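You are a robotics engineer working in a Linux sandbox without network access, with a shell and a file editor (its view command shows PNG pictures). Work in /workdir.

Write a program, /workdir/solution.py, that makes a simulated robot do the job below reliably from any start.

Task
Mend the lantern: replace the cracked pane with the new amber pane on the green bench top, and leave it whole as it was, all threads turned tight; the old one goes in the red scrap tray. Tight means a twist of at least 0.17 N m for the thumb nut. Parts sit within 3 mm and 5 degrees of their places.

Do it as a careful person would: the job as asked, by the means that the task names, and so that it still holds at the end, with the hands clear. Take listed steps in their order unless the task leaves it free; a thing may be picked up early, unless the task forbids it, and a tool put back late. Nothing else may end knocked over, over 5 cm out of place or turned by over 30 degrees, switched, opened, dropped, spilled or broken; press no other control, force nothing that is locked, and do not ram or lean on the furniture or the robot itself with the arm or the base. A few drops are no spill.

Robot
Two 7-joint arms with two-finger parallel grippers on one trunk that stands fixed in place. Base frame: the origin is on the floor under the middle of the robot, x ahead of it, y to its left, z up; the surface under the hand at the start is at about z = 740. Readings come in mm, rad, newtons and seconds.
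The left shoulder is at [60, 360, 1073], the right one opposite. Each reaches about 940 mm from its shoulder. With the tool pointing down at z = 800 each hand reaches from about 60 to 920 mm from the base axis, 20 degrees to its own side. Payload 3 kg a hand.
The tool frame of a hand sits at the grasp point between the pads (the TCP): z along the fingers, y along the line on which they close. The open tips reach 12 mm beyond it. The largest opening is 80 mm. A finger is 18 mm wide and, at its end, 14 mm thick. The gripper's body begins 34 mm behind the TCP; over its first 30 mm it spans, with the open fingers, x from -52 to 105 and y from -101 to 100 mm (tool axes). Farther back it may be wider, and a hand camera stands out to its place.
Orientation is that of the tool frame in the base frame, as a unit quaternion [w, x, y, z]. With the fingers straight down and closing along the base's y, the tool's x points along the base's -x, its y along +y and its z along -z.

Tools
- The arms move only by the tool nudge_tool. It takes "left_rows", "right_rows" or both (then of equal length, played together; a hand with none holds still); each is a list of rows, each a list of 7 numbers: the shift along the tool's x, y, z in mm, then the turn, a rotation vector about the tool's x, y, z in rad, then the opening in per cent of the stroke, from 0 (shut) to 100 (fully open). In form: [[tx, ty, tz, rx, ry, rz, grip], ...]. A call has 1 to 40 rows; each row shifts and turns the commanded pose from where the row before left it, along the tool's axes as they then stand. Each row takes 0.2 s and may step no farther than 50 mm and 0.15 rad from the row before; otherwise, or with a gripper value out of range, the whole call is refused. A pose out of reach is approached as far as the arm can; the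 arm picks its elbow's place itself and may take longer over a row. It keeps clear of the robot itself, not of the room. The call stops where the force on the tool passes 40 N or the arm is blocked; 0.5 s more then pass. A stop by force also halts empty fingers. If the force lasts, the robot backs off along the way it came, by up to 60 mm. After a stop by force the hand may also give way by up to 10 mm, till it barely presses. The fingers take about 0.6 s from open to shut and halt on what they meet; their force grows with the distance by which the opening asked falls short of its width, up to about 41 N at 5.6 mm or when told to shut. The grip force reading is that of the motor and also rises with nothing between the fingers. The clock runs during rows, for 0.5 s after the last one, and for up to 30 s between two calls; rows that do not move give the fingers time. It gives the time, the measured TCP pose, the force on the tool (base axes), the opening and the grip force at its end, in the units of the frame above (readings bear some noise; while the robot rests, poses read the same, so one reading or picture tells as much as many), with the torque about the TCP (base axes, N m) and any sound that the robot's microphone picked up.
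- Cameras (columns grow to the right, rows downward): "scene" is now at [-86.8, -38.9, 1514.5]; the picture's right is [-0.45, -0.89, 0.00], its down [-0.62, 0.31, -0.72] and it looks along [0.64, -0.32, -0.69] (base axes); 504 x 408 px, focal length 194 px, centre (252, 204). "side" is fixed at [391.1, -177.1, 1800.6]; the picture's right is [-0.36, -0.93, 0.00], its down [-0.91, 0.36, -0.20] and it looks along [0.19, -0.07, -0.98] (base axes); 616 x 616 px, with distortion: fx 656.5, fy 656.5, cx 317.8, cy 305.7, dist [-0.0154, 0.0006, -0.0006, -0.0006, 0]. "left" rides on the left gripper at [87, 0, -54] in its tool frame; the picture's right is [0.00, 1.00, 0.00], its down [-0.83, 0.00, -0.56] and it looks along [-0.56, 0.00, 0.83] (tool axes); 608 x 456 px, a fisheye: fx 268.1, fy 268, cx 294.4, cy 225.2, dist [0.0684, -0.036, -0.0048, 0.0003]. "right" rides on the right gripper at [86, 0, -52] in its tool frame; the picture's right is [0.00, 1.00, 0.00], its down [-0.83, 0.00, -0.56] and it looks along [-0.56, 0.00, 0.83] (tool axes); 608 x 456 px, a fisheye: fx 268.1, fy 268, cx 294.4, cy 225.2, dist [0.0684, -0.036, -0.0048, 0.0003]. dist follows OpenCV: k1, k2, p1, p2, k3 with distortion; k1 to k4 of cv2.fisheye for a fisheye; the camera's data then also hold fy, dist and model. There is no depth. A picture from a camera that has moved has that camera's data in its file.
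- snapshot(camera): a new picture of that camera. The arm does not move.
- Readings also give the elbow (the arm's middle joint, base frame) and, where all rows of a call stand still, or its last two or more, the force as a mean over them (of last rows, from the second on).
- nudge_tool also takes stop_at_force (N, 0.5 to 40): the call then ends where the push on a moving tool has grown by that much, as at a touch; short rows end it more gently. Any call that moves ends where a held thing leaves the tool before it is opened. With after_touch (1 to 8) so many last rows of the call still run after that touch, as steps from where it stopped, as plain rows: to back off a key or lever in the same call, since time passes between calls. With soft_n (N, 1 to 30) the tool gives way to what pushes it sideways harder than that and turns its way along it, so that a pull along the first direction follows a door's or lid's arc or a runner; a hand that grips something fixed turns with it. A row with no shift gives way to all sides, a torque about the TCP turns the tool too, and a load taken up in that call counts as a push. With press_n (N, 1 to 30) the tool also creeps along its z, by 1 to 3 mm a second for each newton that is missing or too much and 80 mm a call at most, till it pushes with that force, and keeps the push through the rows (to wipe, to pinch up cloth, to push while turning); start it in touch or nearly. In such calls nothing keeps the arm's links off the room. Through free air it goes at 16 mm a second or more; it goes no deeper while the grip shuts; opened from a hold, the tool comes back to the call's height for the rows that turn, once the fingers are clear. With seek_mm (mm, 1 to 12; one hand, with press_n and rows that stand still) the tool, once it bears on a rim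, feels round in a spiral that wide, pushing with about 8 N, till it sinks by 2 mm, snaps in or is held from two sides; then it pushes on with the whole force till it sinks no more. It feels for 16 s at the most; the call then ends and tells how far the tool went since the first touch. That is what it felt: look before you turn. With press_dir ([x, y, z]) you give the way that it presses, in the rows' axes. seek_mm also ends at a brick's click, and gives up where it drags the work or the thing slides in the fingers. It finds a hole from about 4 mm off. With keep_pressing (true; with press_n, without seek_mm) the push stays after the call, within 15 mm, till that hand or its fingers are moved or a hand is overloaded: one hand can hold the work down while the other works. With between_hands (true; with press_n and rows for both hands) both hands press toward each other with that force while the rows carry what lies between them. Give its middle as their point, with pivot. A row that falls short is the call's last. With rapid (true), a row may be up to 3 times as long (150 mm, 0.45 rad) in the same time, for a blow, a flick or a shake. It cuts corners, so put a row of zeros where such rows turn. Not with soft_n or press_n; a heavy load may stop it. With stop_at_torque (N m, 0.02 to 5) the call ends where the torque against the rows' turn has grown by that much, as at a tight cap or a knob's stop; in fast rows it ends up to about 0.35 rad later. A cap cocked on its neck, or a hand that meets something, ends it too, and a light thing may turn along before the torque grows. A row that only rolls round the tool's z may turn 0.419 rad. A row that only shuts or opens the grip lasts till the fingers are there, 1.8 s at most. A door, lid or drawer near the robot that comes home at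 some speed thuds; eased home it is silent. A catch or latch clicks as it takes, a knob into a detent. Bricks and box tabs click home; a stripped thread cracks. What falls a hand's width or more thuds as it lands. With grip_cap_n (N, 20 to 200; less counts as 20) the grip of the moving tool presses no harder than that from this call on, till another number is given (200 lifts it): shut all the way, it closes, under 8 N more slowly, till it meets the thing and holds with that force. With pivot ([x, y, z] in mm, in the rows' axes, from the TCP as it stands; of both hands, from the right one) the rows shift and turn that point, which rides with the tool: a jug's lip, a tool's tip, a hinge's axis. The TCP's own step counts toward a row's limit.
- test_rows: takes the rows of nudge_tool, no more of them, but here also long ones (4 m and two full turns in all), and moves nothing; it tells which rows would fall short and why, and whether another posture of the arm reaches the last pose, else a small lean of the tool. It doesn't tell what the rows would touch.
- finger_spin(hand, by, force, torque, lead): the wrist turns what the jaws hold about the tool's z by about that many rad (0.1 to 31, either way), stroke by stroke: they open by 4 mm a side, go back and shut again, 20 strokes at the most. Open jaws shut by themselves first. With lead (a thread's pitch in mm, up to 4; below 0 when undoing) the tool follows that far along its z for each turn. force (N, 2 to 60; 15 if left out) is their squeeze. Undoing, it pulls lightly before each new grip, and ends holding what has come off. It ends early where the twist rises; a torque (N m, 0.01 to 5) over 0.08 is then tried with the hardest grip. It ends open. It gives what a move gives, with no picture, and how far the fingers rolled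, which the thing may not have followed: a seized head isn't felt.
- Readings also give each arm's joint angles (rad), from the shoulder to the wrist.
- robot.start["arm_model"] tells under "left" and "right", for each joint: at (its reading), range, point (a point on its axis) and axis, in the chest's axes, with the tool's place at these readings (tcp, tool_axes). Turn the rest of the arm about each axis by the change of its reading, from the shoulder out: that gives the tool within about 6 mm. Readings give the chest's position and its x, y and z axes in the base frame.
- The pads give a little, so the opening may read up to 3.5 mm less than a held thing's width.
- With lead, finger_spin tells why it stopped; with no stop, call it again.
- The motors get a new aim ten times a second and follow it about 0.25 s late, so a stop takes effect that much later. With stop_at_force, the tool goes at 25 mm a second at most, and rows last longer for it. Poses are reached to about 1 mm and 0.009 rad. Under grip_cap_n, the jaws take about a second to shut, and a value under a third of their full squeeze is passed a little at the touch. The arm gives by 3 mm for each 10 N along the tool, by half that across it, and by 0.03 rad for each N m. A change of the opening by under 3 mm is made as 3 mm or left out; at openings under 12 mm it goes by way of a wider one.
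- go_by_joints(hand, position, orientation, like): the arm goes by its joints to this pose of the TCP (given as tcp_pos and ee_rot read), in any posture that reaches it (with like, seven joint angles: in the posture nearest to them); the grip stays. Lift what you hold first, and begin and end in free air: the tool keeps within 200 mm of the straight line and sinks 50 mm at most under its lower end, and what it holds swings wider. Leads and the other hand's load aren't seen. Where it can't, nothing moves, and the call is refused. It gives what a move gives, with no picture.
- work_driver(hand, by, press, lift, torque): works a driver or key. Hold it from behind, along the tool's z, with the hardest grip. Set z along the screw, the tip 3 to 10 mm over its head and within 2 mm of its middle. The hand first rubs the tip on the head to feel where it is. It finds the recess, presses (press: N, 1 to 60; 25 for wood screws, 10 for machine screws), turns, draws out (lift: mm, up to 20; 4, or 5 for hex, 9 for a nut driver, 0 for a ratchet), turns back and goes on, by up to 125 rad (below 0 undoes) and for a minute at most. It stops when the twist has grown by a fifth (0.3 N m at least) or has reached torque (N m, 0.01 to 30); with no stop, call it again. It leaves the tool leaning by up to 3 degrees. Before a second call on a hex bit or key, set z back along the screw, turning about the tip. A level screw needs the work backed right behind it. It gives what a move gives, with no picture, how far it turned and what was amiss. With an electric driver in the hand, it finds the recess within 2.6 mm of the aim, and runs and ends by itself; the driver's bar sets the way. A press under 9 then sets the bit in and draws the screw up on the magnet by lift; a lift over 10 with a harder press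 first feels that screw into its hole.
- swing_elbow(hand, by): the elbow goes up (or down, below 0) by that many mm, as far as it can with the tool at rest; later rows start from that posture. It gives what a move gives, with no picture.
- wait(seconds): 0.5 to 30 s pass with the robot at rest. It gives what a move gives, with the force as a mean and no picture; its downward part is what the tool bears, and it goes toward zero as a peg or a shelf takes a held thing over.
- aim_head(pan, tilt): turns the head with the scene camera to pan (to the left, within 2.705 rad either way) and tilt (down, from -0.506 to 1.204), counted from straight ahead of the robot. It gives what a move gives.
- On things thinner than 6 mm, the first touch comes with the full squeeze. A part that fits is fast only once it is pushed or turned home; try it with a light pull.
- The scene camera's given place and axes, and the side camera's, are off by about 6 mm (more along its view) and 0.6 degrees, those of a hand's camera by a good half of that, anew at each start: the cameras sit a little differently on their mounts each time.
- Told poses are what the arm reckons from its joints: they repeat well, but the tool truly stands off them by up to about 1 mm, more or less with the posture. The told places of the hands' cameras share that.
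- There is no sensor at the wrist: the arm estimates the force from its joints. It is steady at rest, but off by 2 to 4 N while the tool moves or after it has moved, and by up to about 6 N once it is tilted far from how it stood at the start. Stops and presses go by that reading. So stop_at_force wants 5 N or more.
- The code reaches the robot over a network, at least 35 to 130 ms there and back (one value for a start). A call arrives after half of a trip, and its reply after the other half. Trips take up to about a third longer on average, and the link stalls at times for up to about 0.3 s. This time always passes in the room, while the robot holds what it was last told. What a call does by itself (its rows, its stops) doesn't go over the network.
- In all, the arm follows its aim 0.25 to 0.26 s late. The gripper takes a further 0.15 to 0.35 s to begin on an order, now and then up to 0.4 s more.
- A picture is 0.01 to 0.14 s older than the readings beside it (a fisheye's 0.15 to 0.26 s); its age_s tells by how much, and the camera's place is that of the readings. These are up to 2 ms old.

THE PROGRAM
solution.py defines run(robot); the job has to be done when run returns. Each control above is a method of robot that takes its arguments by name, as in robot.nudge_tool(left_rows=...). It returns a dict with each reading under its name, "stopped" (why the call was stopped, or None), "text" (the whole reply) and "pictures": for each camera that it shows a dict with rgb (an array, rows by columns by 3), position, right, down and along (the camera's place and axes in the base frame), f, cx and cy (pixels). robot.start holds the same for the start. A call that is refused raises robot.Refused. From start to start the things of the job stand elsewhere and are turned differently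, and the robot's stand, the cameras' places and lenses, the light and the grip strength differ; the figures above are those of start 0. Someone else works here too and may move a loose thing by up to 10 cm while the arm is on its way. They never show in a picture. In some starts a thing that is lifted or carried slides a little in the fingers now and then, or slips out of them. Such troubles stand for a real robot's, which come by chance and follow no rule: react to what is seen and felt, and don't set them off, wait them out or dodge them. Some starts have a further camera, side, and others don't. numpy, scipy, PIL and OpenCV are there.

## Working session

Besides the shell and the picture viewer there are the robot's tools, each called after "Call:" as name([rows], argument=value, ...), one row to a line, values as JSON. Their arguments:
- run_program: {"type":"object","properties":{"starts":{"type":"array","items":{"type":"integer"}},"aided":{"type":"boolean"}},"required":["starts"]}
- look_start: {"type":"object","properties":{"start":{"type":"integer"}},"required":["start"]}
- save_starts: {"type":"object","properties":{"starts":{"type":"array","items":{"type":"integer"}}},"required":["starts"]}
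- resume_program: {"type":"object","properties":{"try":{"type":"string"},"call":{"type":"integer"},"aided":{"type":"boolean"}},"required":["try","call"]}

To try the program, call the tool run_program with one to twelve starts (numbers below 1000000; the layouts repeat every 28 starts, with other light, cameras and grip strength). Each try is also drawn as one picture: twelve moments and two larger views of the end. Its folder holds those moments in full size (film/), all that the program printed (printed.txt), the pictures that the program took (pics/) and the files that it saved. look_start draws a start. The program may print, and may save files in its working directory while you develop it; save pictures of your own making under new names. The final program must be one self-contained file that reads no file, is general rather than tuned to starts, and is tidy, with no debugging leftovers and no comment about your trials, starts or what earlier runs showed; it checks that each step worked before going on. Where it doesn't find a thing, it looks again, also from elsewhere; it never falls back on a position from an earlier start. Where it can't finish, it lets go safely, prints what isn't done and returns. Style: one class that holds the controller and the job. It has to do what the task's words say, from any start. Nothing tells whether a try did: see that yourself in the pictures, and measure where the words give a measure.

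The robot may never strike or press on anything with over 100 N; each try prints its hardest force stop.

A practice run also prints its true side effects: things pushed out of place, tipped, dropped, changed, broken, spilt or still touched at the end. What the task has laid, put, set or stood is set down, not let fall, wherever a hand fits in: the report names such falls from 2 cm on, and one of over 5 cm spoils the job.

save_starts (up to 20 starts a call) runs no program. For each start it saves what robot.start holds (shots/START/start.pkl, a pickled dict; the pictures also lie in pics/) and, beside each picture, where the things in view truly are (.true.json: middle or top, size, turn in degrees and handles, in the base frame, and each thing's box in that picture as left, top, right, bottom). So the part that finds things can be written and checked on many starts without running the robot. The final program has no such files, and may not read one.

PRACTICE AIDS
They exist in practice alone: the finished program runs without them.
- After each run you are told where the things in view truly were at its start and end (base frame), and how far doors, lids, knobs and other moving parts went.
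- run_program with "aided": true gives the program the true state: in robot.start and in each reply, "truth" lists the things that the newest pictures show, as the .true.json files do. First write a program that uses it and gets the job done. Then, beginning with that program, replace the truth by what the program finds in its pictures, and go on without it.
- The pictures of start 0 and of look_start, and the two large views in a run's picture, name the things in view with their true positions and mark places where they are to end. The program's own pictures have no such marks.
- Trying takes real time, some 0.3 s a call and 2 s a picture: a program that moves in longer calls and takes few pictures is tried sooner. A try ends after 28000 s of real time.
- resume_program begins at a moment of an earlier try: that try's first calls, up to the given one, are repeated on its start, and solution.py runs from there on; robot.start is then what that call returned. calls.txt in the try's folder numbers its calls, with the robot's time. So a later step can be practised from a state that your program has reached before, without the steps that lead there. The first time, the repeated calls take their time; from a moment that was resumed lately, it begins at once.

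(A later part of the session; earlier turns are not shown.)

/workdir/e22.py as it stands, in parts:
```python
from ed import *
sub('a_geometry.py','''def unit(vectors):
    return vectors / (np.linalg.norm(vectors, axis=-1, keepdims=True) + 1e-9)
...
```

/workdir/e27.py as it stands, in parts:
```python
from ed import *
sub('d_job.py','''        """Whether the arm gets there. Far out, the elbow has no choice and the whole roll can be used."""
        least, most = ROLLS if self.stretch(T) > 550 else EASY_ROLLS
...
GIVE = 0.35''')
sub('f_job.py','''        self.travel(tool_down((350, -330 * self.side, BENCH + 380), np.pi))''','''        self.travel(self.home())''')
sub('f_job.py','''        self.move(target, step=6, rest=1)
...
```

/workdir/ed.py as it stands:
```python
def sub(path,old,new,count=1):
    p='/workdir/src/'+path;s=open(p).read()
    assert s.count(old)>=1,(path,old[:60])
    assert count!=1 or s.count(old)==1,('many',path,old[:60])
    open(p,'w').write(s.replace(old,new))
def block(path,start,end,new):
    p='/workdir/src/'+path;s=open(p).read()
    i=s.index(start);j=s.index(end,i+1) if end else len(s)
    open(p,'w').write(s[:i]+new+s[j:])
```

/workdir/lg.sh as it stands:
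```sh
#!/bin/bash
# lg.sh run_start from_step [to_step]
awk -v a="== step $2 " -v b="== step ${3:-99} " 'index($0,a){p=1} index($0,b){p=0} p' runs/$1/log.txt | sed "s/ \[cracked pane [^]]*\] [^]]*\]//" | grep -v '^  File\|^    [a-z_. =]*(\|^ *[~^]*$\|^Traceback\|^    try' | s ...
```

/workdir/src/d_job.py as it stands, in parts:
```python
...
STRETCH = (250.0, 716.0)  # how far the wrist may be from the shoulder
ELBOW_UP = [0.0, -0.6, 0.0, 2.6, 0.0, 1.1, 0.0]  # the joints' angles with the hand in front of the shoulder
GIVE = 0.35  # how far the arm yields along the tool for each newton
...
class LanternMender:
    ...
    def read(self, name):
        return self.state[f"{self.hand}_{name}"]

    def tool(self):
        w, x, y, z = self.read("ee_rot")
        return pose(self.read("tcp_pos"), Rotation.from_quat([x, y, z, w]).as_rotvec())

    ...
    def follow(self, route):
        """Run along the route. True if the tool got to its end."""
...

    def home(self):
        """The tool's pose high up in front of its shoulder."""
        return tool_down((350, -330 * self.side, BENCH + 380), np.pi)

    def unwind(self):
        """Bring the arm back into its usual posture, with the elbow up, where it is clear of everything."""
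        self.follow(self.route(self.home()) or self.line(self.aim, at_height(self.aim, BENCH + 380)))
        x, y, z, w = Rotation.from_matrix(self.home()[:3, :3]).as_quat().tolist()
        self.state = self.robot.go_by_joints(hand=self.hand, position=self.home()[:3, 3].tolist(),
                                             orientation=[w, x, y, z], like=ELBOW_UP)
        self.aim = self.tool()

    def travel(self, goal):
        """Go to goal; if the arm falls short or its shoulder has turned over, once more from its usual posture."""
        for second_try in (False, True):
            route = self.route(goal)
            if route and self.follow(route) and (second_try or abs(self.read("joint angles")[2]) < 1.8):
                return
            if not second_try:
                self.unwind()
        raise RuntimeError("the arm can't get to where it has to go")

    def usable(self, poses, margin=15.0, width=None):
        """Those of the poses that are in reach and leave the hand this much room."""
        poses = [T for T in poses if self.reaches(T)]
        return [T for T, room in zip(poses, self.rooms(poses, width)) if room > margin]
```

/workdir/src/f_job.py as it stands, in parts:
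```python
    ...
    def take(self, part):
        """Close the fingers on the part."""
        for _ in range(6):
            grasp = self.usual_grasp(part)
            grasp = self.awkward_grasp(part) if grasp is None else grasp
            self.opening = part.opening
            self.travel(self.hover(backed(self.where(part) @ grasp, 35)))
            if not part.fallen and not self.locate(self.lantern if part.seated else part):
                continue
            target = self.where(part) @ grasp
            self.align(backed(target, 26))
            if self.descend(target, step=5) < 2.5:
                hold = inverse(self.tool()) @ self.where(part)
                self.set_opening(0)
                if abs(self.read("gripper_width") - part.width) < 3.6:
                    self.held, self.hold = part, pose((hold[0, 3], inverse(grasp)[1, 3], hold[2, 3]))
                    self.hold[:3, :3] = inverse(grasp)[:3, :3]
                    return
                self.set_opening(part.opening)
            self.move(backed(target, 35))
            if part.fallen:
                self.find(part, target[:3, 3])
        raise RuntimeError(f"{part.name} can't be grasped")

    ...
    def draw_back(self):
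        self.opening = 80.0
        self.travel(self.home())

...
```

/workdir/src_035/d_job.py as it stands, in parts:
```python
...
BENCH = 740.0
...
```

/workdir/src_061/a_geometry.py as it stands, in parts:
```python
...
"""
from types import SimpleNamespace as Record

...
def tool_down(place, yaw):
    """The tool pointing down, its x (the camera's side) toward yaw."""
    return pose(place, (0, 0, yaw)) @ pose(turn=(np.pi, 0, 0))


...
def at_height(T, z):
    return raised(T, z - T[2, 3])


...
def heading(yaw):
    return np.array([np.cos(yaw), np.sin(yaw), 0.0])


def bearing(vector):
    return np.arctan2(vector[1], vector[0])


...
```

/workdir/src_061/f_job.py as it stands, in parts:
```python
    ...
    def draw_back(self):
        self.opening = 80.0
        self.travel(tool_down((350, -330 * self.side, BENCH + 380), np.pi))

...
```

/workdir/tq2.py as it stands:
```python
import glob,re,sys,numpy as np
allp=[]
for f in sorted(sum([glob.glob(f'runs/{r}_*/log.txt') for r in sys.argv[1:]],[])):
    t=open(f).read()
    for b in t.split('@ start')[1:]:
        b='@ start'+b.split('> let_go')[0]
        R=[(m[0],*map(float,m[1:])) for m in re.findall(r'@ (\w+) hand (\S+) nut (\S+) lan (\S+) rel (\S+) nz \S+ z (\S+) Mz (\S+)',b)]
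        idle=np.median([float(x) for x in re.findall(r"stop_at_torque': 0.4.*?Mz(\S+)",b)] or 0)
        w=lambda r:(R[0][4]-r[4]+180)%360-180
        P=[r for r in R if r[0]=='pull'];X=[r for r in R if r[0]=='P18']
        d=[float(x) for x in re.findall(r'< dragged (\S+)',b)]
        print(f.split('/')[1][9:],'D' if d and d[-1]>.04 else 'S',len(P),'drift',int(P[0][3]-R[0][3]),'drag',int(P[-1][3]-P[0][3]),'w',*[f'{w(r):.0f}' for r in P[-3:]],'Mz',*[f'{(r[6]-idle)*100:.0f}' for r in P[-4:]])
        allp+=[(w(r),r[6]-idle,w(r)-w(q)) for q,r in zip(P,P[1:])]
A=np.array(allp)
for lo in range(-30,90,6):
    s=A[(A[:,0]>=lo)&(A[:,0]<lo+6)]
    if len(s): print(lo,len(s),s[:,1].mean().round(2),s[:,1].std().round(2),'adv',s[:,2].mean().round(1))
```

```bash
cd /workdir && for s in 200 204 206; do echo "--- $s"; grep -v 'snap\|fit \|search' runs/063_start$s/log.txt | grep -B8 -A3 '> unwind' | cut -c1-210 | head -30; done; grep -c unwind runs/063_*/log.txt
```

```text
--- 200
  #165 [381] 1  p[470.7, 170.8, 817.3] F[-0.6, 0.5, 0.5] Mz-0.04 w12.5 q7 0.869 Q[1.69, 0.59, -1.0, 2.56, 0.71, 0.3] E[103, 140, 1311]
  #166 [383] 8  p[493.9, 193.9, 818.1] F[1.5, 0.7, 0.4] Mz0.0 w12.5 q7 0.597 Q[1.34, 0.46, -0.87, 2.46, 0.78, 0.51] E[164, 193, 1333]
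  #167 [385] 4  p[493.9, 193.8, 818.1] F[1.4, 0.7, 0.5] Mz-0.01 w4.6 q7 0.597 Q[1.34, 0.46, -0.87, 2.46, 0.78, 0.51] E[164, 193, 1333]
    pane_shift 2.0 true [ 1.14  0.76 43.01]
 > lift
  #169 [387] 5  p[493.7, 194.3, 854.7] F[1.4, 0.4, 0.4] Mz0.05 w4.6 q7 0.709 Q[1.46, 0.35, -1.03, 2.49, 0.61, 0.55] E[146, 218, 1354]
 > seat
  #170 [394] 28  p[567.5, 321.0, 970.2] F[1.0, -0.1, 0.9] Mz-0.04 w4.6 q7 -1.864 Q[2.12, -0.04, -2.04, 2.33, -0.05, 0.79] E[149, 365, 1387]
 > unwind
  #171 [399] 24  p[349.7, 330.4, 1119.3] F[0.1, -1.4, 0.8] Mz-0.05 w4.6 q7 -0.627 Q[2.19, 1.25, -2.43, 2.62, 0.67, 1.65] E[-58, 101, 1232]
EXC Refused('it found no way there; nothing moved') put_on seat travel unwind call _answer
 > give_up
--
  #182 [415] 1  p[731.3, 32.9, 811.3] F[0.1, 1.6, 1.0] Mz0.05 w39.7 q7 -0.094 Q[1.25, 1.49, -1.2, 1.18, 0.65, 1.11] E[233, 83, 1069]
  #183 [417] 1  p[732.2, 33.2, 811.5] F[0.4, 1.8, 0.9] Mz0.1 w59.7 q7 -0.094 Q[1.25, 1.49, -1.2, 1.17, 0.65, 1.11] E[234, 84, 1069]
  #184 [418] 1  p[732.2, 33.3, 811.5] F[0.4, 1.9, 1.2] Mz0.1 w79.5 q7 -0.094 Q[1.25, 1.49, -1.2, 1.17, 0.65, 1.11] E[234, 84, 1069]
  #185 [419] 3  p[729.2, 28.8, 807.7] F[1.3, 2.1, 0.8] Mz0.11 w79.5 q7 -0.084 Q[1.25, 1.49, -1.19, 1.17, 0.65, 1.11] E[233, 83, 1068]
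  #186 [421] 5  p[723.1, 18.4, 807.9] F[1.7, 1.7, 2.4] Mz0.15 w79.5 q7 -0.068 Q[1.26, 1.49, -1.19, 1.16, 0.64, 1.12] E[230, 81, 1068]
  #187 [423] 8  p[723.6, 18.4, 867.9] F[0.5, 1.4, 2.0] Mz0.14 w79.5 q7 -0.108 Q[1.29, 1.4, -1.22, 1.2, 0.59, 1.16] E[222, 78, 1100]
  #188 [425] 2 {'stop_at_force': 10} p[723.7, 19.6, 907.9] F[-0.4, 1.6, 0.9] Mz0.0 w79.5 q7 -0.141 Q[1.31, 1.35, -1.26, 1.22, 0.59, 1.21] E[218, 78, 1117]
  #189 [431] 24  p[353.3, 333.6, 1118.8] F[-0.2, 0.8, 1.6] Mz-0.08 w79.5 q7 -0.52 Q[2.33, 1.12, -2.5, 2.64, 0.58, 1.54] E[-80, 140, 1270]
 > unwind
  #190 [432] 5  p[351.3, 332.2, 1119.9] F[-0.5, 0.7, 1.2] Mz-0.1 w79.5 q7 -0.518 Q[2.33, 1.13, -2.5, 2.64, 0.58, 1.55] E[-82, 140, 1268]
  #191 [440] go_by_joints {'hand': 'left', 'position': [350.0, 330.0, 1120.0], 'orientation': [3.749399456654644e-33, 6.123233995736766e-17, 1.0, 6.123233995736766e-17], 'like': [0.0, -0.6, 0.0, 2.6, 0.0, 1.1, 
  #192 [442] 5  p[350.8, 330.4, 1119.9] F[0.7, 0.8, -0.3] Mz-0.1 w79.5 q7 0.063 Q[0.04, -0.87, 0.05, 2.68, 0.04, 1.33] E[-129, 364, 1340]
--- 204
    HELD off [ 6.24 15.88  8.49] tilt 26 26
  #267 [594] 25  p[744.4, 245.2, 1040.4] F[-3.9, 1.1, -3.5] Mz0.14 w27.0 q7 -1.112 Q[2.47, -0.93, -1.84, 1.42, -0.9, 1.45] E[318, 465, 1244]
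    HELD off [ -2.09 -16.5   10.19] tilt 26 26
  #269 [598] 15  p[604.6, 72.7, 1039.9] F[-3.2, 2.5, -1.1] Mz0.18 w27.0 q7 -2.051 Q[2.48, -0.99, -1.57, 1.78, -1.0, 1.45] E[319, 458, 1247]
    HELD off [-16.64  -0.5   10.72] tilt 26 26
  #271 test every row is in reach
  #272 test every row is in reach
  #273 [606] 30  p[589.0, 242.0, 936.4] F[-2.2, -1.2, -0.9] Mz-0.06 w27.0 q7 0.567 Q[2.48, -0.67, -2.12, 1.81, -0.45, 1.45] E[284, 447, 1294]
 > unwind
  #274 [610] 17  p[349.7, 328.6, 1120.1] F[-0.1, -0.2, -0.9] Mz0.06 w27.0 q7 -0.468 Q[2.39, 1.11, -2.52, 2.64, 0.55, 1.53] E[-92, 151, 1272]
EXC Refused('it found no way there; nothing moved') put_on seat travel unwind call _answer
 > give_up
--
  #292 [648] 25  p[393.6, 385.1, 951.3] F[-0.9, -0.3, 1.8] Mz-0.03 w49.9 q7 -1.075 Q[1.95, 1.08, -1.94, 2.8, 1.06, 1.23] E[33, 86, 1249]
  #294 [652] 17  p[388.5, 254.1, 952.0] F[-2.2, 0.8, -0.1] Mz0.04 w49.9 q7 0.6 Q[2.19, 1.38, -1.86, 2.74, 1.23, 1.51] E[-52, 64, 1155]
  #296 [658] 25  p[404.7, 311.1, 951.9] F[-0.7, 1.8, -1.3] Mz0.06 w49.9 q7 -2.278 Q[2.21, 0.89, -1.99, 2.77, 0.94, 1.08] E[-14, 135, 1298]
  #298 [662] 15  p[429.9, 281.0, 952.2] F[-2.6, -1.0, 0.1] Mz0.01 w49.9 q7 -3.437 Q[2.34, 0.61, -2.06, 2.71, 0.71, 0.88] E[9, 203, 1355]
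    SITS roof 4v 0.23 n140
    MADE roof 4 [404.6, 281.7, 764.0] yaw-90 tilt0 seated0 best (1.67, 0.82) TRUE [([404.0, 281.0, 764.0], -90.0, 0)]
  #300 [670] 2 {'stop_at_force': 10} p[429.9, 281.6, 992.0] F[-2.2, 1.0, 0.1] Mz0.09 w49.9 q7 -3.433 Q[2.38, 0.7, -2.16, 2.67, 0.68, 1.02] E[-14, 195, 1345]
  #301 [677] 32  p[349.7, 330.1, 1119.7] F[-1.9, 1.1, 0.4] Mz0.05 w80.1 q7 -0.819 Q[1.94, 1.47, -2.37, 2.59, 0.82, 1.86] E[4, 51, 1163]
 > unwind
  #302 [679] 5  p[349.7, 330.1, 1119.7] F[-1.9, 1.1, 0.2] Mz0.06 w80.1 q7 -0.819 Q[1.94, 1.47, -2.37, 2.59, 0.82, 1.86] E[4, 51, 1163]
  #303 [684] go_by_joints {'hand': 'left', 'position': [350.0, 330.0, 1120.0], 'orientation': [3.749399456654644e-33, 6.123233995736766e-17, 1.0, 6.123233995736766e-17], 'like': [0.0, -0.6, 0.0, 2.6, 0.0, 1.1, 
  #304 [686] 5  p[350.0, 329.8, 1120.6] F[-1.0, -1.1, 0.6] Mz0.04 w80.1 q7 0.072 Q[0.04, -0.87, 0.05, 2.68, 0.04, 1.33] E[-129, 364, 1339]
--- 206
  #200 [416] 2  p[835.3, 42.6, 848.2] F[-1.0, -0.6, -1.1] Mz0.22 w21.8 q7 -0.634 Q[0.35, 1.05, 0.03, 1.15, 0.29, 0.55] E[355, 249, 1160]
  #201 [418] 6 {'stop_at_force': 6} p[843.7, 35.1, 825.4] F[-0.5, 1.0, 0.0] Mz0.14 w21.8 q7 -0.618 Q[0.36, 1.15, 0.03, 1.02, 0.27, 0.57] E[360, 244, 1128]
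  #202 [419] 1  p[843.6, 35.1, 825.3] F[-0.6, 0.8, 0.3] Mz0.11 w4.4 q7 -0.618 Q[0.36, 1.15, 0.03, 1.02, 0.27, 0.57] E[360, 244, 1128]
 > lift
  #203 [421] 5  p[843.3, 34.9, 860.9] F[0.1, -0.9, -0.4] Mz0.17 w4.4 q7 -0.604 Q[0.36, 1.07, 0.03, 1.07, 0.27, 0.61] E[356, 246, 1152]
 > regrasp
  #204 test every row is in reach
  #205 [432] 37  p[480.2, 421.0, 847.8] F[-1.3, -1.3, 0.1] Mz0.1 w4.4 q7 1.923 Q[-1.95, -0.34, 1.96, 2.64, -0.35, 0.4] E[181, 263, 1361]
 > unwind
  #206 [439] 27  p[349.6, 329.3, 1120.8] F[0.5, -1.9, -0.5] Mz-0.01 w4.4 q7 -0.08 Q[-0.19, -0.9, 0.23, 2.68, 0.18, 1.35] E[-130, 305, 1332]
  #207 [440] go_by_joints {'hand': 'left', 'position': [350.0, 330.0, 1120.0], 'orientation': [3.749399456654644e-33, 6.123233995736766e-17, 1.0, 6.123233995736766e-17], 'like': [0.0, -0.6, 0.0, 2.6, 0.0, 1.1, 
  #208 [445] 19  p[481.0, 421.6, 847.8] F[-0.6, 0.0, 0.8] Mz0.1 w4.4 q7 1.407 Q[-1.74, -0.62, 1.88, 2.64, 0.37, 0.4] E[171, 173, 1316]
--
  #213 [451] 1  p[481.0, 422.0, 817.2] F[-0.9, -1.2, 1.0] Mz0.09 w12.6 q7 1.403 Q[-1.87, -0.65, 2.04, 2.62, 0.41, 0.33] E[196, 171, 1302]
  #214 [453] 8  p[480.9, 454.2, 819.3] F[-0.9, -1.7, 0.2] Mz0.17 w12.6 q7 0.904 Q[-2.46, -0.32, 2.35, 2.58, 0.62, 0.4] E[217, 308, 1355]
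  #215 [455] 4  p[480.9, 454.1, 819.3] F[-1.0, -1.6, 0.3] Mz0.18 w4.4 q7 0.904 Q[-2.46, -0.32, 2.35, 2.58, 0.62, 0.4] E[217, 308, 1355]
    pane_shift 1.5 true [ 0.9 -0.1 43. ]
 > lift
  #217 [457] 5  p[481.3, 454.3, 854.5] F[0.6, -1.6, 0.8] Mz-0.01 w4.4 q7 1.063 Q[-2.28, -0.2, 2.13, 2.61, 0.4, 0.45] E[182, 325, 1374]
 > seat
  #218 [462] 21  p[609.9, 217.1, 970.7] F[-0.2, -0.9, -0.6] Mz0.04 w4.4 q7 -0.11 Q[-1.92, -0.33, 2.13, 2.1, 0.35, 0.89] E[174, 250, 1358]
 > unwind
  #219 [466] 17  p[350.9, 331.2, 1119.7] F[-0.5, -0.5, 0.2] Mz0.1 w4.4 q7 0.613 Q[-2.27, 1.06, 2.57, 2.65, -0.49, 1.48] E[-62, 574, 1288]
EXC Refused('it found no way there; nothing moved') put_on seat travel unwind call _answer
 > give_up
 > lay_in_tray
  #220 test every row is in reach
  #221 test every row is in reach
  #222 [471] 20  p[753.5, -69.2, 847.6] F[-0.4, 0.2, -0.6] Mz0.01 w4.4 q7 -0.188 Q[-2.13, -1.16, 2.52, 1.12, -0.1, 0.75] E[268, 116, 1137]
 > unwind
runs/063_start200/log.txt:3
runs/063_start201/log.txt:1
runs/063_start204/log.txt:3
runs/063_start205/log.txt:0
runs/063_start206/log.txt:4
runs/063_start207/log.txt:0
runs/063_start208/log.txt:0
runs/063_start209/log.txt:0
runs/063_start213/log.txt:0
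runs/063_start214/log.txt:0
runs/063_start215/log.txt:0
runs/063_start220/log.txt:0
```

```bash
cd /workdir && cat > e28.py <<'E'
from ed import *
block('d_job.py','    def home(self):','    def usable(','''    def unwind(self):
        """Bring the arm back into its usual posture, with the elbow up. This is done high over the bench,
        so far out that the upper arm stands straight: there the shoulder can turn with the tool at rest."""
        yaw = bearing(self.lantern.T[:3, 3] - self.shoulder)
        goal = at_height(tool_down(self.shoulder + 540 * heading(yaw), yaw + np.pi), BENCH + 350)
        route = self.route(goal)
        if route:
            self.follow(route)
            x, y, z, w = Rotation.from_matrix(goal[:3, :3]).as_quat().tolist()
            with suppress(self.robot.Refused):
                self.state = self.robot.swing_elbow(hand=self.hand, by=300)
                self.state = self.robot.go_by_joints(hand=self.hand, position=goal[:3, 3].tolist(), orientation=[w, x, y, z],
                                                     like=[self.side * yaw, *ELBOW_UP])
            self.aim = self.tool()

    def travel(self, goal):
        """Go to goal; if the arm falls short, once more from its usual posture."""
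        route = self.route(goal)
        if route and self.follow(route):
            return
        self.unwind()
        route = self.route(goal)
        if not route or not self.follow(route):
            raise RuntimeError("the arm can't get to where it has to go")

''')
sub('d_job.py','''ELBOW_UP = [0.0, -0.6, 0.0, 2.6, 0.0, 1.1, 0.0]  # the joints' angles with the hand in front of the shoulder''','''ELBOW_UP = (0.0, 0.0, 2.1, 0.0, 1.05, 0.0)  # the angles of the joints after the first, with the upper arm straight up''')
sub('f_job.py','''        self.travel(self.home())''','''        self.travel(tool_down((350, -330 * self.side, BENCH + 380), np.pi))''')
sub('f_job.py','''        """Close the fingers on the part."""
''','''        """Close the fingers on the part."""
        if abs(self.read("joint angles")[2]) > np.pi / 2:  # the shoulder has turned over
            self.unwind()
''')
sub('a_geometry.py','from types import','from contextlib import suppress\nfrom types import')
E
python e28.py && ./build.sh && ./rs.sh 063_start206 6 8; grep "== step" runs/063_start204/log.txt runs/063_start200/log.txt | cut -c1-90; python tq2.py 063; python sm2.py 063 300
```

```text
== step 6 put in the new pane call 195 t 411 real 498 cpu 28
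runs/063_start204/log.txt:== step 0 find the things call 0 t 0 real 0 cpu 0
runs/063_start204/log.txt:== step 1 take off the first nut call 29 t 51 real 86 cpu 22
runs/063_start204/log.txt:== step 2 take off the second nut call 63 t 168 real 258 cpu 31
runs/063_start204/log.txt:== step 3 take off the roof call 97 t 271 real 385 cpu 40
runs/063_start204/log.txt:== step 4 take off the frame call 113 t 296 real 406 cpu 42
runs/063_start204/log.txt:== step 5 put the cracked pane in the tray call 127 t 320 real 4
runs/063_start204/log.txt:== step 6 put in the new pane call 150 t 360 real 468 cpu 46
runs/063_start204/log.txt:== step 6 put in the new pane call 195 t 451 real 566 cpu 62
runs/063_start204/log.txt:== step 7 put on the frame call 195 t 451 real 567 cpu 62
runs/063_start204/log.txt:== step 8 put on the roof call 211 t 487 real 598 cpu 64
runs/063_start200/log.txt:== step 0 find the things call 0 t 0 real 0 cpu 1
runs/063_start200/log.txt:== step 1 take off the first nut call 29 t 48 real 93 cpu 22
runs/063_start200/log.txt:== step 2 take off the second nut call 63 t 165 real 211 cpu 27
runs/063_start200/log.txt:== step 3 take off the roof call 97 t 265 real 319 cpu 31
runs/063_start200/log.txt:== step 4 take off the frame call 111 t 289 real 343 cpu 33
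runs/063_start200/log.txt:== step 5 put the cracked pane in the tray call 127 t 315 real 3
runs/063_start200/log.txt:== step 6 put in the new pane call 150 t 357 real 407 cpu 37
201 S 34 drift 0 drag -2 w 42 42 42 Mz 32 28 20 14
201 D 22 drift -1 drag -3 w 37 38 38 Mz 36 44 38 32
205 S 34 drift -1 drag 0 w 41 41 41 Mz 34 34 6 11
205 S 42 drift -2 drag -2 w 38 39 39 Mz 28 42 24 20
207 S 19 drift 1 drag -1 w 34 34 35 Mz 37 49 38 34
207 S 22 drift 1 drag -2 w 36 37 37 Mz 35 43 50 35
208 D 21 drift -1 drag -3 w 34 38 39 Mz 33 46 43 19
208 S 25 drift 0 drag -3 w 33 34 34 Mz 4 14 24 16
209 S 29 drift -1 drag 0 w 38 38 39 Mz 30 34 30 32
209 D 22 drift -3 drag -4 w 31 33 33 Mz -4 6 36 26
213 D 20 drift 0 drag -4 w 34 35 36 Mz 36 36 36 29
213 D 17 drift 0 drag -3 w 32 32 33 Mz 30 11 17 41
214 S 37 drift -1 drag -1 w 41 41 42 Mz 20 16 31 16
214 S 24 drift -1 drag 0 w 36 37 37 Mz 41 29 29 34
215 D 30 drift 0 drag -4 w 40 40 40 Mz 0 18 24 24
215 S 18 drift 0 drag 0 w 26 30 35 Mz 21 43 48 49
220 S 25 drift 0 drag -1 w 41 42 42 Mz 49 12 46 42
220 S 25 drift -2 drag -3 w 36 36 37 Mz 34 26 18 10
-30 20 -0.01 0.09 adv 5.8
-24 18 -0.01 0.08 adv 5.7
-18 19 0.03 0.07 adv 5.8
-12 18 0.03 0.08 adv 5.5
-6 20 0.05 0.06 adv 5.6
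0 20 0.04 0.08 adv 5.7
6 22 0.08 0.06 adv 4.8
12 28 0.1 0.06 adv 4.1
18 33 0.16 0.09 adv 3.3
24 29 0.22 0.12 adv 3.6
30 72 0.27 0.12 adv 1.8
36 97 0.26 0.13 adv 0.6
42 8 0.29 0.11 adv 0.5
start200 T0.30 L0.30 | 6#171:Refused('it found no way there; nothing moved') put_on seat travel 
start201 3#105:Astray('the roof slipped out of the fingers') take_off park set_do | r0.16 | 3#122:roof z770 e0.8 t5/5 q1.56 | p0.26 | 6#202:Astray("the new pane doesn't sit in its place") put_on | p0.80 | 6#219:pane z796 e265.1 t0/90 q1.04 S | 7#230:off [-0.01 0.95 -5.25] tilt 0 0
start204 T0.45 L0.45 | p0.34 | 6#178:Astray("the new pane doesn't sit in its place") put_on | p0.71 | 6#195:pane z796 e325.2 t0/90 q1.05 S | 8#224:seek | 8#226:lowerF | 8#233:seek | 8#235:lowerF | 8#237:off [11.37 -1.18 0.05] tilt 8 0 | 8#245:lowerF | 8#249:off [17.26 -1.49 0.44] tilt 10 0 | 8#251:o
start205 T0.55 L0.55 | p0.72 | 9#221:seek 
start206 T0.45 L0.45 | 6#219:Refused('it found no way there; nothing moved') put_on seat travel 
start207 T0.40 L0.40 | p0.81 | 8#209:seek
start208 T0.30 L0.30 | p0.66 | 9#220:seek 
start209 4#118:Astray('the frame slipped out of the fingers') take_off pick_up li | f0.13 | 4#135:frame z877 e1.3 t22/22 q1.71 | p0.61
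start213 T0.30 L0.30 | p0.73
start214 T0.70 L0.70 | p0.91
start215 T0.25 L0.25 | p0.26 | 6#183:Astray("the new pane doesn't sit in its place") put_on | p0.77 | 6#200:pane z796 e259.1 t0/90 q1.06 S | 9#244:seek 
start220 3#104:off [ 0.69 0.07 -3.8 ] tilt 0 0 | 5#131:Astray('the cracked pane slipped out of the fingers') scrap_old_pa | 5#138:trayF | p0.69 | 5#154:pane z796 e258.2 t0/0 q0.98 S | p0.53 | 7#214:Astray('the frame slipped out of the fingers') put_on pick_up lift | f0.19 | 7#231:frame z747 e0.4 t0/
```

```bash
cd /workdir && W=170 ./lg.sh 063_start204 8 9 | sed 's/ q7 .*E\[[^]]*\]//' | head -120
```

```text
== step 8 put on the roof call 211 t 487 real 598 cpu 64
 > set_right the roof
 > take the roof
  #212 [492] 16  p[384.4, 250.5, 818.6] F[-1.5, 1.4, -0.4] Mz-0.03 w49.7
  #213 snap
    fit roof 1v share 0.86 n171 (385.9,249.4,740.5 45.0 tilt0.2) moved[0.02 0.35 0.  ] err[0.87 0.37 0.45] 0.0
  #214 [493] 2  p[385.6, 249.8, 808.9] F[-1.5, 0.7, 1.3] Mz0.03 w49.7
  #215 [495] 6 SF p[385.9, 249.9, 782.7] F[-1.0, 0.7, 0.7] Mz0.04 w49.7
  #216 [496] 1  p[385.6, 249.9, 782.7] F[-0.7, 0.2, -0.6] Mz0.04 w26.8
 > lift
  #217 [498] 5  p[385.6, 250.2, 818.8] F[-0.3, 0.3, -1.2] Mz0.05 w26.8
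 > seat
  #218 [502] 14  p[570.8, 241.8, 936.6] F[0.3, 1.6, -2.2] Mz0.06 w26.8
  #219 snap
 > check_hold 
    fit roof 1v share 0.72 n121 (571.7,241.6,894.2 90.3 tilt0.2) moved[ 0.58 -0.27 -0.17] err[0.66 0.68 0.18] 0.3
    fit roof 1v share 0.72 n121 (571.7,241.6,894.2 90.3 tilt0.2) moved[ 0.58 -0.24 -0.17] err[0.66 0.74 0.18] 0.3
    fit roof 1v share 0.71 n120 (571.7,241.6,894.2 90.3 tilt0.2) moved[ 0.59 -0.26  3.81] err[0.66 0.71 0.16] 0.3
    fit roof 1v share 0.71 n120 (571.7,241.6,894.1 90.3 tilt0.2) moved[ 0.59 -0.27  7.79] err[0.67 0.69 0.15] 0.3
    fit roof 1v share 0.27 n47 (574.0,241.0,884.6 90.2 tilt1.5) moved[ 2.94 -0.9   2.24] err[ 2.48  0.32 -9.42] 0.2
    hold [-1.04 -0.28 42.42] [0.0, -0.007, 1.572]
    fit white lantern 1v share 0.53 n144 (570.8,242.1,740.0 90.8) moved[-0.5   0.38  0.  ] err[1.82 2.14 0.  ] 0.8
    search wood 0.19@571,212,740/91 0.16@569,277,740/91 0.15@569,242,740/91
  #220 [504] 2  p[570.2, 242.7, 925.3] F[-2.4, 0.8, -1.6] Mz0.12 w26.8
 > lower  
  #221 [506] 8 SF p[569.5, 242.4, 915.2] F[-0.8, -0.1, -1.8] Mz0.02 w26.8 row 8: force
  #222 [507] 3 SF p[569.6, 242.7, 913.8] F[-2.1, 2.9, -2.4] Mz0.07 w26.8 row 3: force
  #223 [508] 3 SF p[569.4, 242.4, 913.9] F[-2.0, 1.5, -1.4] Mz0.09 w26.8 row 3: force
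  #224 [512] 3 {'press_n': 8, 'seek_mm': 4} p[565.7, 244.1, 907.8] F[0.6, 0.9, 0.5] Mz0.19 w27.0 the le
  #225 [514] 2 SF p[565.6, 244.1, 907.7] F[-1.9, -0.6, 1.1] Mz0.1 w27.0 row 2: force
  #226 [515] 7 SF p[565.6, 244.2, 907.7] F[-0.9, 0.3, -0.2] Mz0.13 w27.0 row 3: force
 < lower False
  #227 [516] 3  p[565.7, 244.0, 924.7] F[-0.7, 1.8, -2.5] Mz0.09 w27.0
  #228 [518] 5  p[570.5, 242.5, 936.2] F[-2.4, 0.9, -0.5] Mz0.03 w27.0
  #229 snap
 > check_hold 
    fit roof 1v share 0.24 n40 (571.1,241.8,894.1 86.7 tilt0.7) moved[-0.09 -0.71  0.31] err[-2.1   1.01  0.08] -4.3 tilt8
    fit roof 1v share 0.41 n66 (574.7,241.6,894.0 90.9 tilt8.2) moved[ 3.48 -0.86  0.22] err[-1.72  1.06 -0.25] -0.1 tilt8
    fit roof 1v share 0.40 n65 (574.1,241.6,893.9 91.0 tilt8.2) moved[ 2.9  -0.91  4.14] err[-2.31  0.97 -0.33] -0.0 tilt8
    fit roof 1v share 0.50 n85 (567.3,241.4,892.9 91.1 tilt8.1) moved[-3.88 -1.05  7.13] err[-9.03  0.8  -1.33] 0.1 tilt8
    fit roof 1v share 0.32 n57 (568.5,243.5,887.7 94.7 tilt2.8) moved[-2.69  1.    5.93] err[-5.55  2.   -6.33] 3.7 tilt8
    hold [ 2.85 -1.27 43.31] [-0.097, -0.135, 1.563]
    fit white lantern 1v share 0.60 n147 (571.8,242.3,740.0 90.2) moved[0.98 0.16 0.  ] err[1.8 1.3 0. ] 0.2
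  #230 [519] 3  p[581.0, 242.4, 925.5] F[-1.8, 0.9, 0.2] Mz0.1 w27.0
 > lower  
  #231 [521] 9 SF p[581.0, 242.4, 916.8] F[-0.5, 1.2, 1.9] Mz0.15 w27.0 row 7: force
  #232 [522] 4 SF p[581.0, 242.4, 916.8] F[-0.5, 1.1, 2.1] Mz0.18 w27.0 row 3: force
  #233 [535] 3 {'press_n': 8, 'seek_mm': 4} p[584.5, 243.7, 908.9] F[-2.3, 0.1, 2.1] Mz0.19 w27.0 the le
  #234 [536] 2 SF p[584.4, 243.9, 908.9] F[-1.9, -0.3, -0.3] Mz0.16 w27.0 row 2: force
  #235 [537] 8 SF p[584.5, 244.0, 908.9] F[-1.5, -0.3, -0.3] Mz0.15 w27.0 row 3: force
 < lower False
  #236 [538] 3  p[584.3, 243.3, 925.2] F[-0.2, 0.1, 0.2] Mz0.02 w27.0
  #237 [540] 5  p[580.8, 242.4, 936.4] F[-1.7, -0.6, -1.7] Mz0.03 w27.0
    HELD off [11.37 -1.18  0.05] tilt 8 0
  #238 snap
 > check_hold 
    fit roof 1v share 0.41 n64 (571.7,241.9,893.8 90.0 tilt0.4) moved[ 0.02 -0.24 -0.14] err[-11.46   1.04  -0.18] 1.0 tilt8
    fit roof 1v share 0.63 n80 (572.1,241.1,892.3 89.4 tilt7.4) moved[ 0.42 -1.09 -1.64] err[-13.94   0.71  -1.89] 0.4 tilt8
    fit roof 1v share 0.65 n83 (572.1,241.0,892.2 89.6 tilt7.2) moved[ 0.39 -1.15  2.27] err[-13.88   0.58  -1.96] 0.6 tilt8
    fit roof 1v share 0.62 n78 (572.0,241.0,892.1 89.7 tilt6.9) moved[ 0.37 -1.19  6.16] err[-13.82   0.47  -2.06] 0.7 tilt8
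    fit roof 1v share 0.55 n71 (572.0,241.4,890.8 90.1 tilt5.9) moved[ 0.35 -0.78  8.86] err[-13.44   0.65  -3.31] 1.1 tilt8
    hold [ 2.21 -2.46 44.93] [-0.175, -0.247, 1.562]
    fit white lantern 1v share 1.00 n115 (572.1,242.2,740.0 90.0) moved[ 0.3  -0.13  0.  ] err[2.1  1.18 0.  ] -0.0
  #239 [541] 2  p[586.0, 242.9, 925.9] F[-0.7, 3.0, -1.4] Mz0.11 w27.0
 > lower  
  #240 [544] 9 SF p[586.5, 242.5, 914.7] F[-0.7, -0.9, -1.7] Mz0.01 w27.0 row 9: force
  #241 [545] 3 SF p[585.9, 242.8, 912.4] F[-0.5, 0.9, -2.4] Mz-0.01 w27.0 row 3: force
  #242 [546] 2 SF p[586.4, 242.2, 910.7] F[-0.4, 0.0, -0.7] Mz0.0 w27.0 row 2: force
  #243 [548] 2 SF p[586.4, 242.4, 909.6] F[-2.8, -0.2, 2.0] Mz-0.02 w27.0 row 2: force
  #244 [548] 2 SF p[586.4, 242.4, 909.6] F[-1.6, -0.9, 1.7] Mz0.01 w27.0 row 2: force
  #245 [550] 8 SF p[586.4, 242.4, 909.6] F[-1.7, -1.1, 1.4] Mz-0.01 w27.0 row 3: force
 < lower False
  #246 [551] 3  p[586.2, 242.6, 926.1] F[-2.3, -1.6, -0.1] Mz-0.05 w27.0
  #247 test every row is in reach
  #248 test every row is in reach
  #249 [553] 5  p[585.9, 242.9, 936.3] F[-2.2, -0.4, -0.5] Mz0.05 w27.0
    HELD off [17.26 -1.49  0.44] tilt 10 0
  #250 snap
 > check_hold 
    fit roof 1v share 0.12 n15 (571.9,242.6,893.4 89.7 tilt0.1) moved[ 0.27  0.05 -0.13] err[-17.03   1.56  -0.56] 1.7 tilt10
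    fit roof 1v share 0.64 n81 (574.2,242.1,891.1 88.7 tilt10.3) moved[ 2.51 -0.48 -2.44] err[-19.11   1.42  -3.27] 0.7 tilt10
    fit roof 1v share 0.65 n83 (574.2,242.0,891.0 88.7 tilt10.2) moved[ 2.52 -0.57  1.48] err[-19.06   1.25  -3.34] 0.7 tilt10
    fit roof 1v share 0.61 n77 (574.4,241.9,890.9 89.3 tilt9.5) moved[ 2.77 -0.64  5.31] err[-18.53   1.04  -3.45] 1.3 tilt10
    fit roof 1v share 0.54 n68 (574.8,242.1,890.0 90.0 tilt7.6) moved[ 3.11 -0.41  8.4 ] err[-17.42   1.07  -4.25] 2.0 tilt10
    hold [-0.89 -3.14 46.65] [-0.311, -0.398, 1.562]
    fit white lantern 1v share 1.00 n13 (572.2,242.2,740.0 90.4) moved[0.13 0.   0.  ] err[1.23 1.18 0.  ] 0.4
 > find the lantern 
  #251 [557] 13  p[504.5, 83.4, 1039.6] F[-2.0, -1.1, -1.9] Mz0.07 w27.0
    HELD off [16.1  -4.78  8.52] tilt 26 26
  #252 snap
  #253 [561] 17  p[403.9, 280.1, 1039.4] F[2.9, 1.2, -2.6] Mz0.03 w27.0
    HELD off [ 6.17 16.45  9.66] tilt 26 26
  #254 snap
  #255 [567] 27  p[745.2, 246.7, 1039.9] F[-0.6, -0.1, -1.9] Mz0.1 w27.0
    HELD off [ -2.82 -18.51   7.14] tilt 26 26
  #256 snap
  #257 [572] 17  p[604.8, 72.8, 1039.3] F[-1.6, -0.5, -0.6] Mz0.11 w27.0
    HELD off [-18.36  -2.76   8.76] tilt 26 26
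  #258 snap
    search wood 0.67@572,242,740/91 0.24@615,242,740/91 0.24@550,242,740/91
    fit white lantern 4v share 0.81 n1323 (571.8,242.0,740.0 90.0) moved[-0.34 -0.19  0.  ] err[0.76 0.99 0.  ] 0.0
  #259 test every row is in reach
  #260 test every row is in reach
  #261 [580] 30  p[591.3, 242.5, 936.2] F[-1.8, 0.0, -1.6] Mz0.12 w27.0
    HELD off [19.16 -0.67 -0.65] tilt 1 0
  #262 snap
 > check_hold 
    fit roof 1v share 0.44 n56 (572.6,241.6,893.8 89.6 tilt0.3) moved[0.69 0.03 0.17] err[-18.48   0.71   0.82] 0.6 tilt1
    fit roof 1v share 0.46 n58 (573.4,241.6,893.9 89.6 tilt0.2) moved[1.51 0.02 0.25] err[-17.61   0.7    0.9 ] 0.6 tilt1
    fit roof 1v share 0.46 n59 (573.5,241.5,893.8 89.6 tilt0.1) moved[ 1.54 -0.05  4.2 ] err[-17.57   0.55   0.85] 0.6 tilt1
    fit roof 1v share 0.45 n58 (571.2,241.5,893.8 89.7 tilt0.2) moved[-0.76 -0.13  8.17] err[-19.8    0.41   0.82] 0.7 tilt1
    fit roof 1v share 0.24 n32 (572.2,238.8,885.4 89.6 tilt2.9) moved[ 0.29 -2.83  3.74] err[-18.78  -1.01  -7.64] 0.6 tilt1
    hold [-1.44 -3.1  46.2 ] [-0.312, -0.398, 1.564]
    fit white lantern 1v share 0.00 n0 (571.8,242.0,740.0 90.0) moved[0. 0. 0.] err[0.76 0.99 0.  ] 0.0
    search wood 0.17@562,269,740/91 0.17@559,219,740/91 0.12@549,347,740/45
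 > find the lantern 
  #263 [584] 13  p[504.5, 82.4, 1040.3] F[-0.5, 1.5, -2.6] Mz0.08 w27.0
    HELD off [15.66 -3.74  8.34] tilt 26 26
  #264 snap
  #265 [587] 14  p[403.8, 280.2, 1040.1] F[-2.2, 0.5, -3.4] Mz-0.02 w27.0
```

```bash
cd /workdir && grep "== step\|fit white" runs/063_start204/log.txt | cut -c1-130 | head -42; cat src/b_models.py | sed -n 1,78p
```

```text
== step 0 find the things call 0 t 0 real 0 cpu 0
    fit white lantern 2v share 0.87 n936 (570.9,241.8,740.0 yaw89.2 tilt0.0) moved[-0.66 -1.16  0.  ] err[1.94 1.84 0.  ] -0.8 til
    fit white lantern 8v share 0.71 n3086 (570.1,241.6,740.0 yaw90.0 tilt0.0) moved[-0.85 -0.21  0.  ] err[1.08 1.64 0.  ] 0.0 til
    fit white lantern 1v share 0.88 n408 (570.3,241.7,740.0 yaw90.0 tilt0.0) moved[0.2  0.09 0.  ] err[1.28 1.73 0.  ] 0.0 tilt0
    fit white lantern 1v share 0.70 n393 (569.9,241.6,740.0 yaw90.0 tilt0.0) moved[-0.17  0.    0.  ] err[0.91 1.64 0.  ] 0.0 tilt
    fit white lantern 1v share 0.71 n439 (570.1,241.7,740.0 yaw90.0 tilt0.0) moved[0.04 0.02 0.  ] err[1.12 1.66 0.  ] 0.0 tilt0
    fit white lantern 1v share 0.66 n372 (570.1,241.5,740.0 yaw90.0 tilt0.0) moved[ 0.02 -0.12  0.  ] err[1.1  1.52 0.  ] 0.0 tilt
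    fit white lantern 1v share 0.64 n402 (570.1,241.6,740.0 yaw90.0 tilt0.0) moved[-0.01  0.    0.  ] err[1.07 1.64 0.  ] 0.0 tilt
    fit white lantern 1v share 0.71 n406 (570.2,241.5,740.0 yaw90.0 tilt0.0) moved[ 0.1  -0.14  0.  ] err[1.18 1.5  0.  ] 0.0 tilt
    fit white lantern 1v share 0.83 n399 (570.0,241.6,740.0 yaw90.0 tilt0.0) moved[-0.05 -0.05  0.  ] err[1.03 1.58 0.  ] 0.0 tilt
    fit white lantern 1v share 0.78 n361 (569.9,242.0,740.0 yaw90.0 tilt0.0) moved[-0.21  0.33  0.  ] err[0.87 1.97 0.  ] 0.0 tilt
== step 1 take off the first nut call 29 t 51 real 86 cpu 22
    fit white lantern 1v share 0.84 n160 (569.2,241.7,740.0 yaw89.9 tilt0.0) moved[-0.84  0.09  0.  ] err[0.25 1.73 0.  ] -0.1 til
    fit white lantern 1v share 0.83 n400 (569.8,241.7,740.5 yaw90.4 tilt0.4) moved[ 0.52 -0.04  0.48] err[0.35 0.68 0.48] 0.4 tilt
== step 2 take off the second nut call 63 t 168 real 258 cpu 31
    fit white lantern 1v share 0.71 n443 (570.1,241.8,740.0 yaw90.4 tilt0.0) moved[0.84 0.09 0.  ] err[1.09 0.82 0.  ] 0.4 tilt0
    fit white lantern 1v share 0.76 n302 (571.3,242.1,739.8 yaw90.3 tilt0.6) moved[ 1.18  0.24 -0.2 ] err[ 1.75  1.54 -0.2 ] 0.3 t
== step 3 take off the roof call 97 t 271 real 385 cpu 40
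    fit white lantern 1v share 0.68 n338 (570.2,241.4,740.0 yaw90.1 tilt0.0) moved[ 0.12 -0.41  0.  ] err[1.21 1.41 0.  ] 0.1 tilt
== step 4 take off the frame call 113 t 296 real 406 cpu 42
    fit white lantern 1v share 0.68 n381 (570.5,241.5,740.0 yaw90.1 tilt0.0) moved[0.28 0.1  0.  ] err[1.49 1.51 0.  ] 0.1 tilt0
== step 5 put the cracked pane in the tray call 127 t 320 real 430 cpu 44
    fit white lantern 1v share 0.70 n435 (570.1,241.6,740.0 yaw90.2 tilt0.0) moved[-0.4   0.08  0.  ] err[1.09 1.6  0.  ] 0.2 tilt
== step 6 put in the new pane call 150 t 360 real 468 cpu 46
    fit white lantern 1v share 0.71 n408 (569.7,241.6,740.0 yaw90.2 tilt0.0) moved[-0.36 -0.04  0.  ] err[0.73 1.56 0.  ] 0.2 tilt
    fit white lantern 1v share 0.64 n364 (570.1,241.5,740.0 yaw90.4 tilt0.0) moved[ 0.41 -0.09  0.  ] err[1.13 1.46 0.  ] 0.4 tilt
    fit white lantern 4v share 0.68 n1643 (570.2,241.0,740.0 yaw90.2 tilt0.0) moved[ 0.04 -0.51  0.  ] err[1.17 0.95 0.  ] 0.2 til
== step 6 put in the new pane call 195 t 451 real 566 cpu 62
== step 7 put on the frame call 195 t 451 real 567 cpu 62
    fit white lantern 1v share 0.54 n194 (570.4,241.3,740.0 yaw90.1 tilt0.0) moved[0.2  0.37 0.  ] err[1.38 1.32 0.  ] 0.1 tilt0
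    fit white lantern 1v share 0.54 n193 (570.4,241.3,740.0 yaw90.1 tilt0.0) moved[ 2.7  -2.13  0.  ] err[1.38 1.33 0.  ] 0.1 tilt
    fit white lantern 1v share 0.65 n355 (571.3,241.8,740.0 yaw90.5 tilt0.0) moved[0.94 0.43 0.  ] err[2.32 1.76 0.  ] 0.5 tilt0
== step 8 put on the roof call 211 t 487 real 598 cpu 64
    fit white lantern 1v share 0.53 n144 (570.8,242.1,740.0 yaw90.8 tilt0.0) moved[-0.5   0.38  0.  ] err[1.82 2.14 0.  ] 0.8 tilt
    fit white lantern 1v share 0.60 n147 (571.8,242.3,740.0 yaw90.2 tilt0.0) moved[0.98 0.16 0.  ] err[1.8 1.3 0. ] 0.2 tilt0
    fit white lantern 1v share 1.00 n115 (572.1,242.2,740.0 yaw90.0 tilt0.0) moved[ 0.3  -0.13  0.  ] err[2.1  1.18 0.  ] -0.0 til
    fit white lantern 1v share 1.00 n13 (572.2,242.2,740.0 yaw90.4 tilt0.0) moved[0.13 0.   0.  ] err[1.23 1.18 0.  ] 0.4 tilt0
    fit white lantern 4v share 0.81 n1323 (571.8,242.0,740.0 yaw90.0 tilt0.0) moved[-0.34 -0.19  0.  ] err[0.76 0.99 0.  ] 0.0 til
    fit white lantern 1v share 0.00 n0 (571.8,242.0,740.0 yaw90.0 tilt0.0) moved[0. 0. 0.] err[0.76 0.99 0.  ] 0.0 tilt0
    fit white lantern 4v share 0.66 n1075 (571.4,241.3,740.0 yaw90.1 tilt0.0) moved[-0.35 -0.72  0.  ] err[0.41 0.27 0.  ] 0.1 til
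    fit white lantern 4v share 0.78 n1858 (572.2,241.7,740.0 yaw90.0 tilt0.0) moved[0.83 0.44 0.  ] err[1.24 0.71 0.  ] -0.0 tilt0

# --------------------------------------------------------------------------------- models

# How the sides and the top of each material look, once the bench top is scaled to its colour here.
COLOURS = {"bench": ((92, 120, 105), (92, 120, 105)), "black": ((20, 20, 20), (38, 40, 40)),
           "wood": ((42, 33, 23), (88, 67, 56)), "white": ((125, 128, 127), (125, 128, 127)),
           "amber": ((100, 70, 28), (150, 95, 28)), "brass": ((45, 42, 12), (120, 100, 45)),
           "red": ((108, 21, 20), (130, 30, 30)), "pine": ((85, 80, 55), (185, 170, 125)),
           "motley": ((125, 128, 127), (125, 128, 127)), "hand": ((0, 0, 0), (0, 0, 0))}
MATERIALS = list(COLOURS)
PALETTE = np.array(list(COLOURS.values()), float)
# The range of log(red / green), log(blue / green) and brightness in which each is recognised.
TINTS = {"bench": ((-0.5, -0.13), (-0.32, -0.03), (22, 175)), "black": ((-0.11, 0.09), (-0.13, 0.13), (0, 95)),
         "wood": ((0.09, 0.45), (-0.42, 0.0), (12, 120)), "white": ((-0.14, 0.14), (-0.17, 0.12), (50, 400)),
         "amber": ((0.2, 0.9), (-2.5, -0.36), (22, 220)), "brass": ((-0.3, 0.4), (-2.5, -0.42), (12, 400)),
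         "red": ((0.5, 3.0), (-0.3, 0.3), (20, 200)), "pine": ((0.02, 0.25), (-0.45, -0.16), (105, 400)),
         "paper": ((-0.12, 0.14), (-0.14, 0.12), (80, 400))}


def solid(material, x, y, z, round_=False, sharp=True):
    """A box or an upright cylinder between these bounds; sharp if its edges can be trusted."""
    low, high = np.sort(np.array([x, y, z], float)).T
    return Record(material=MATERIALS.index(material), middle=(low + high) / 2,
                  half=(high - low) / 2, round=round_, sharp=sharp)


def rod(material, radius, z, x=0.0, y=0.0, sharp=True):
    return solid(material, (x - radius, x + radius), (y - radius, y + radius), z, True, sharp)


def moved(solids, T):
    """The solids in a pose that turns them by right angles only."""
    return [Record(**{**vars(s), "middle": carry_points(T, s.middle), "half": np.abs(T[:3, :3]) @ s.half})
            for s in solids]


def thing(solids, T, **more):
    return Record(solids=solids, T=T, **more)


def ring(material, outer, inner, z):
    """Four bars around an opening; outer and inner are the half sizes in x and y."""
    return ([solid(material, (-outer[0], outer[0]), (s * inner[1], s * outer[1]), z) for s in (-1, 1)]
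            + [solid(material, (s * inner[0], s * outer[0]), (-inner[1], inner[1]), z) for s in (-1, 1)])


def fingers(width):
    """The fingers at this opening, in the tool frame."""
    return ([solid("hand", (-10, 10), (s * width / 2, s * (width / 2 + 14)), (-10, 11)) for s in (-1, 1)]
            + [solid("hand", (-11, 11), (s * (width / 2 + 4), s * (width / 2 + 28)), (-36, -8)) for s in (-1, 1)])


PALM = [solid("hand", (-52, 27), (-101, 101), (-50, -36))]  # what hides things from the hand's camera
HAND = [solid("hand", (-25, 25), (-101, 101), (-100, -34)), solid("hand", (-52, 0), (-22, 22), (-100, -47)),
        solid("hand", (0, 72), (-22, 22), (-110, -68)), solid("hand", (70, 105), (-22, 22), (-100, -47)),
        rod("hand", 50, (-270, -100))]

BENCH = 740.0
# Every part has its origin in the middle of its underside.
WALL = 52.0  # from the lantern's axis to its panes, and to its studs in x and y
PANE_TOP, POST_TOP, STUD_TOP = 87.0, 100.0, 134.0
SEAT = {"pane": 12.0, "frame": 100.0, "roof": 114.0, "nut": 120.0}  # heights in the lantern
STUDS = [(-WALL, -WALL), (WALL, WALL)]
POSTS = [solid("white", (a * 42, a * 62), (b * 42, b * 62), (12, POST_TOP)) for a in (-1, 1) for b in (-1, 1)]
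BODY = [solid("white", (-68, 68), (-68, 68), (0, 12)), rod("white", 20, (12, 62), sharp=False), *POSTS,
        *[rod("brass", 3, (POST_TOP, STUD_TOP - 2), x, y) for x, y in STUDS]]
PANE = [solid("amber", (-46.5, 46.5), (-2.5, 2.5), (0, PANE_TOP))]
FRAME = ring("wood", (64, 64), (40, 40), (0, 14))
ROOF = [solid("black", (-64, 64), (-64, 64), (0, 6)), rod("black", 34, (6, 16), sharp=False),
        rod("black", 22, (16, 26), sharp=False), rod("black", 13.5, (26, 48), sharp=False)]
NUT = [rod("brass", 12.2, (8, 19)), rod("brass", 8, (0, 8)), rod("brass", 9, (21.9, 22))]
RACK = [solid("pine", (-61.5, 61.5), (-21.5, 21.5), (-8, 16))]
TRAY = ring("red", (85, 75), (81, 71), (0, 25)) + [solid("red", (-81, 81), (-71, 71), (0, 4), sharp=False)]
SCRAP = [solid("amber", (-81, 81), (-71, 71), (4, 9))]  # where the old pane may lie in the tray

ROOM_WALL = [solid("motley", (-600, 600), (0, 10), (0, 500))]
BOARD = [solid("motley", (-210, 210), (-1.5, 1.5), (0, 300))]  # the leaflet is a tent of two of these
BOARDS = [pose((0, -66.5, 0), (-0.262, 0, 0)), pose((0, 89, 0), (0.262, 0, 0))]
```

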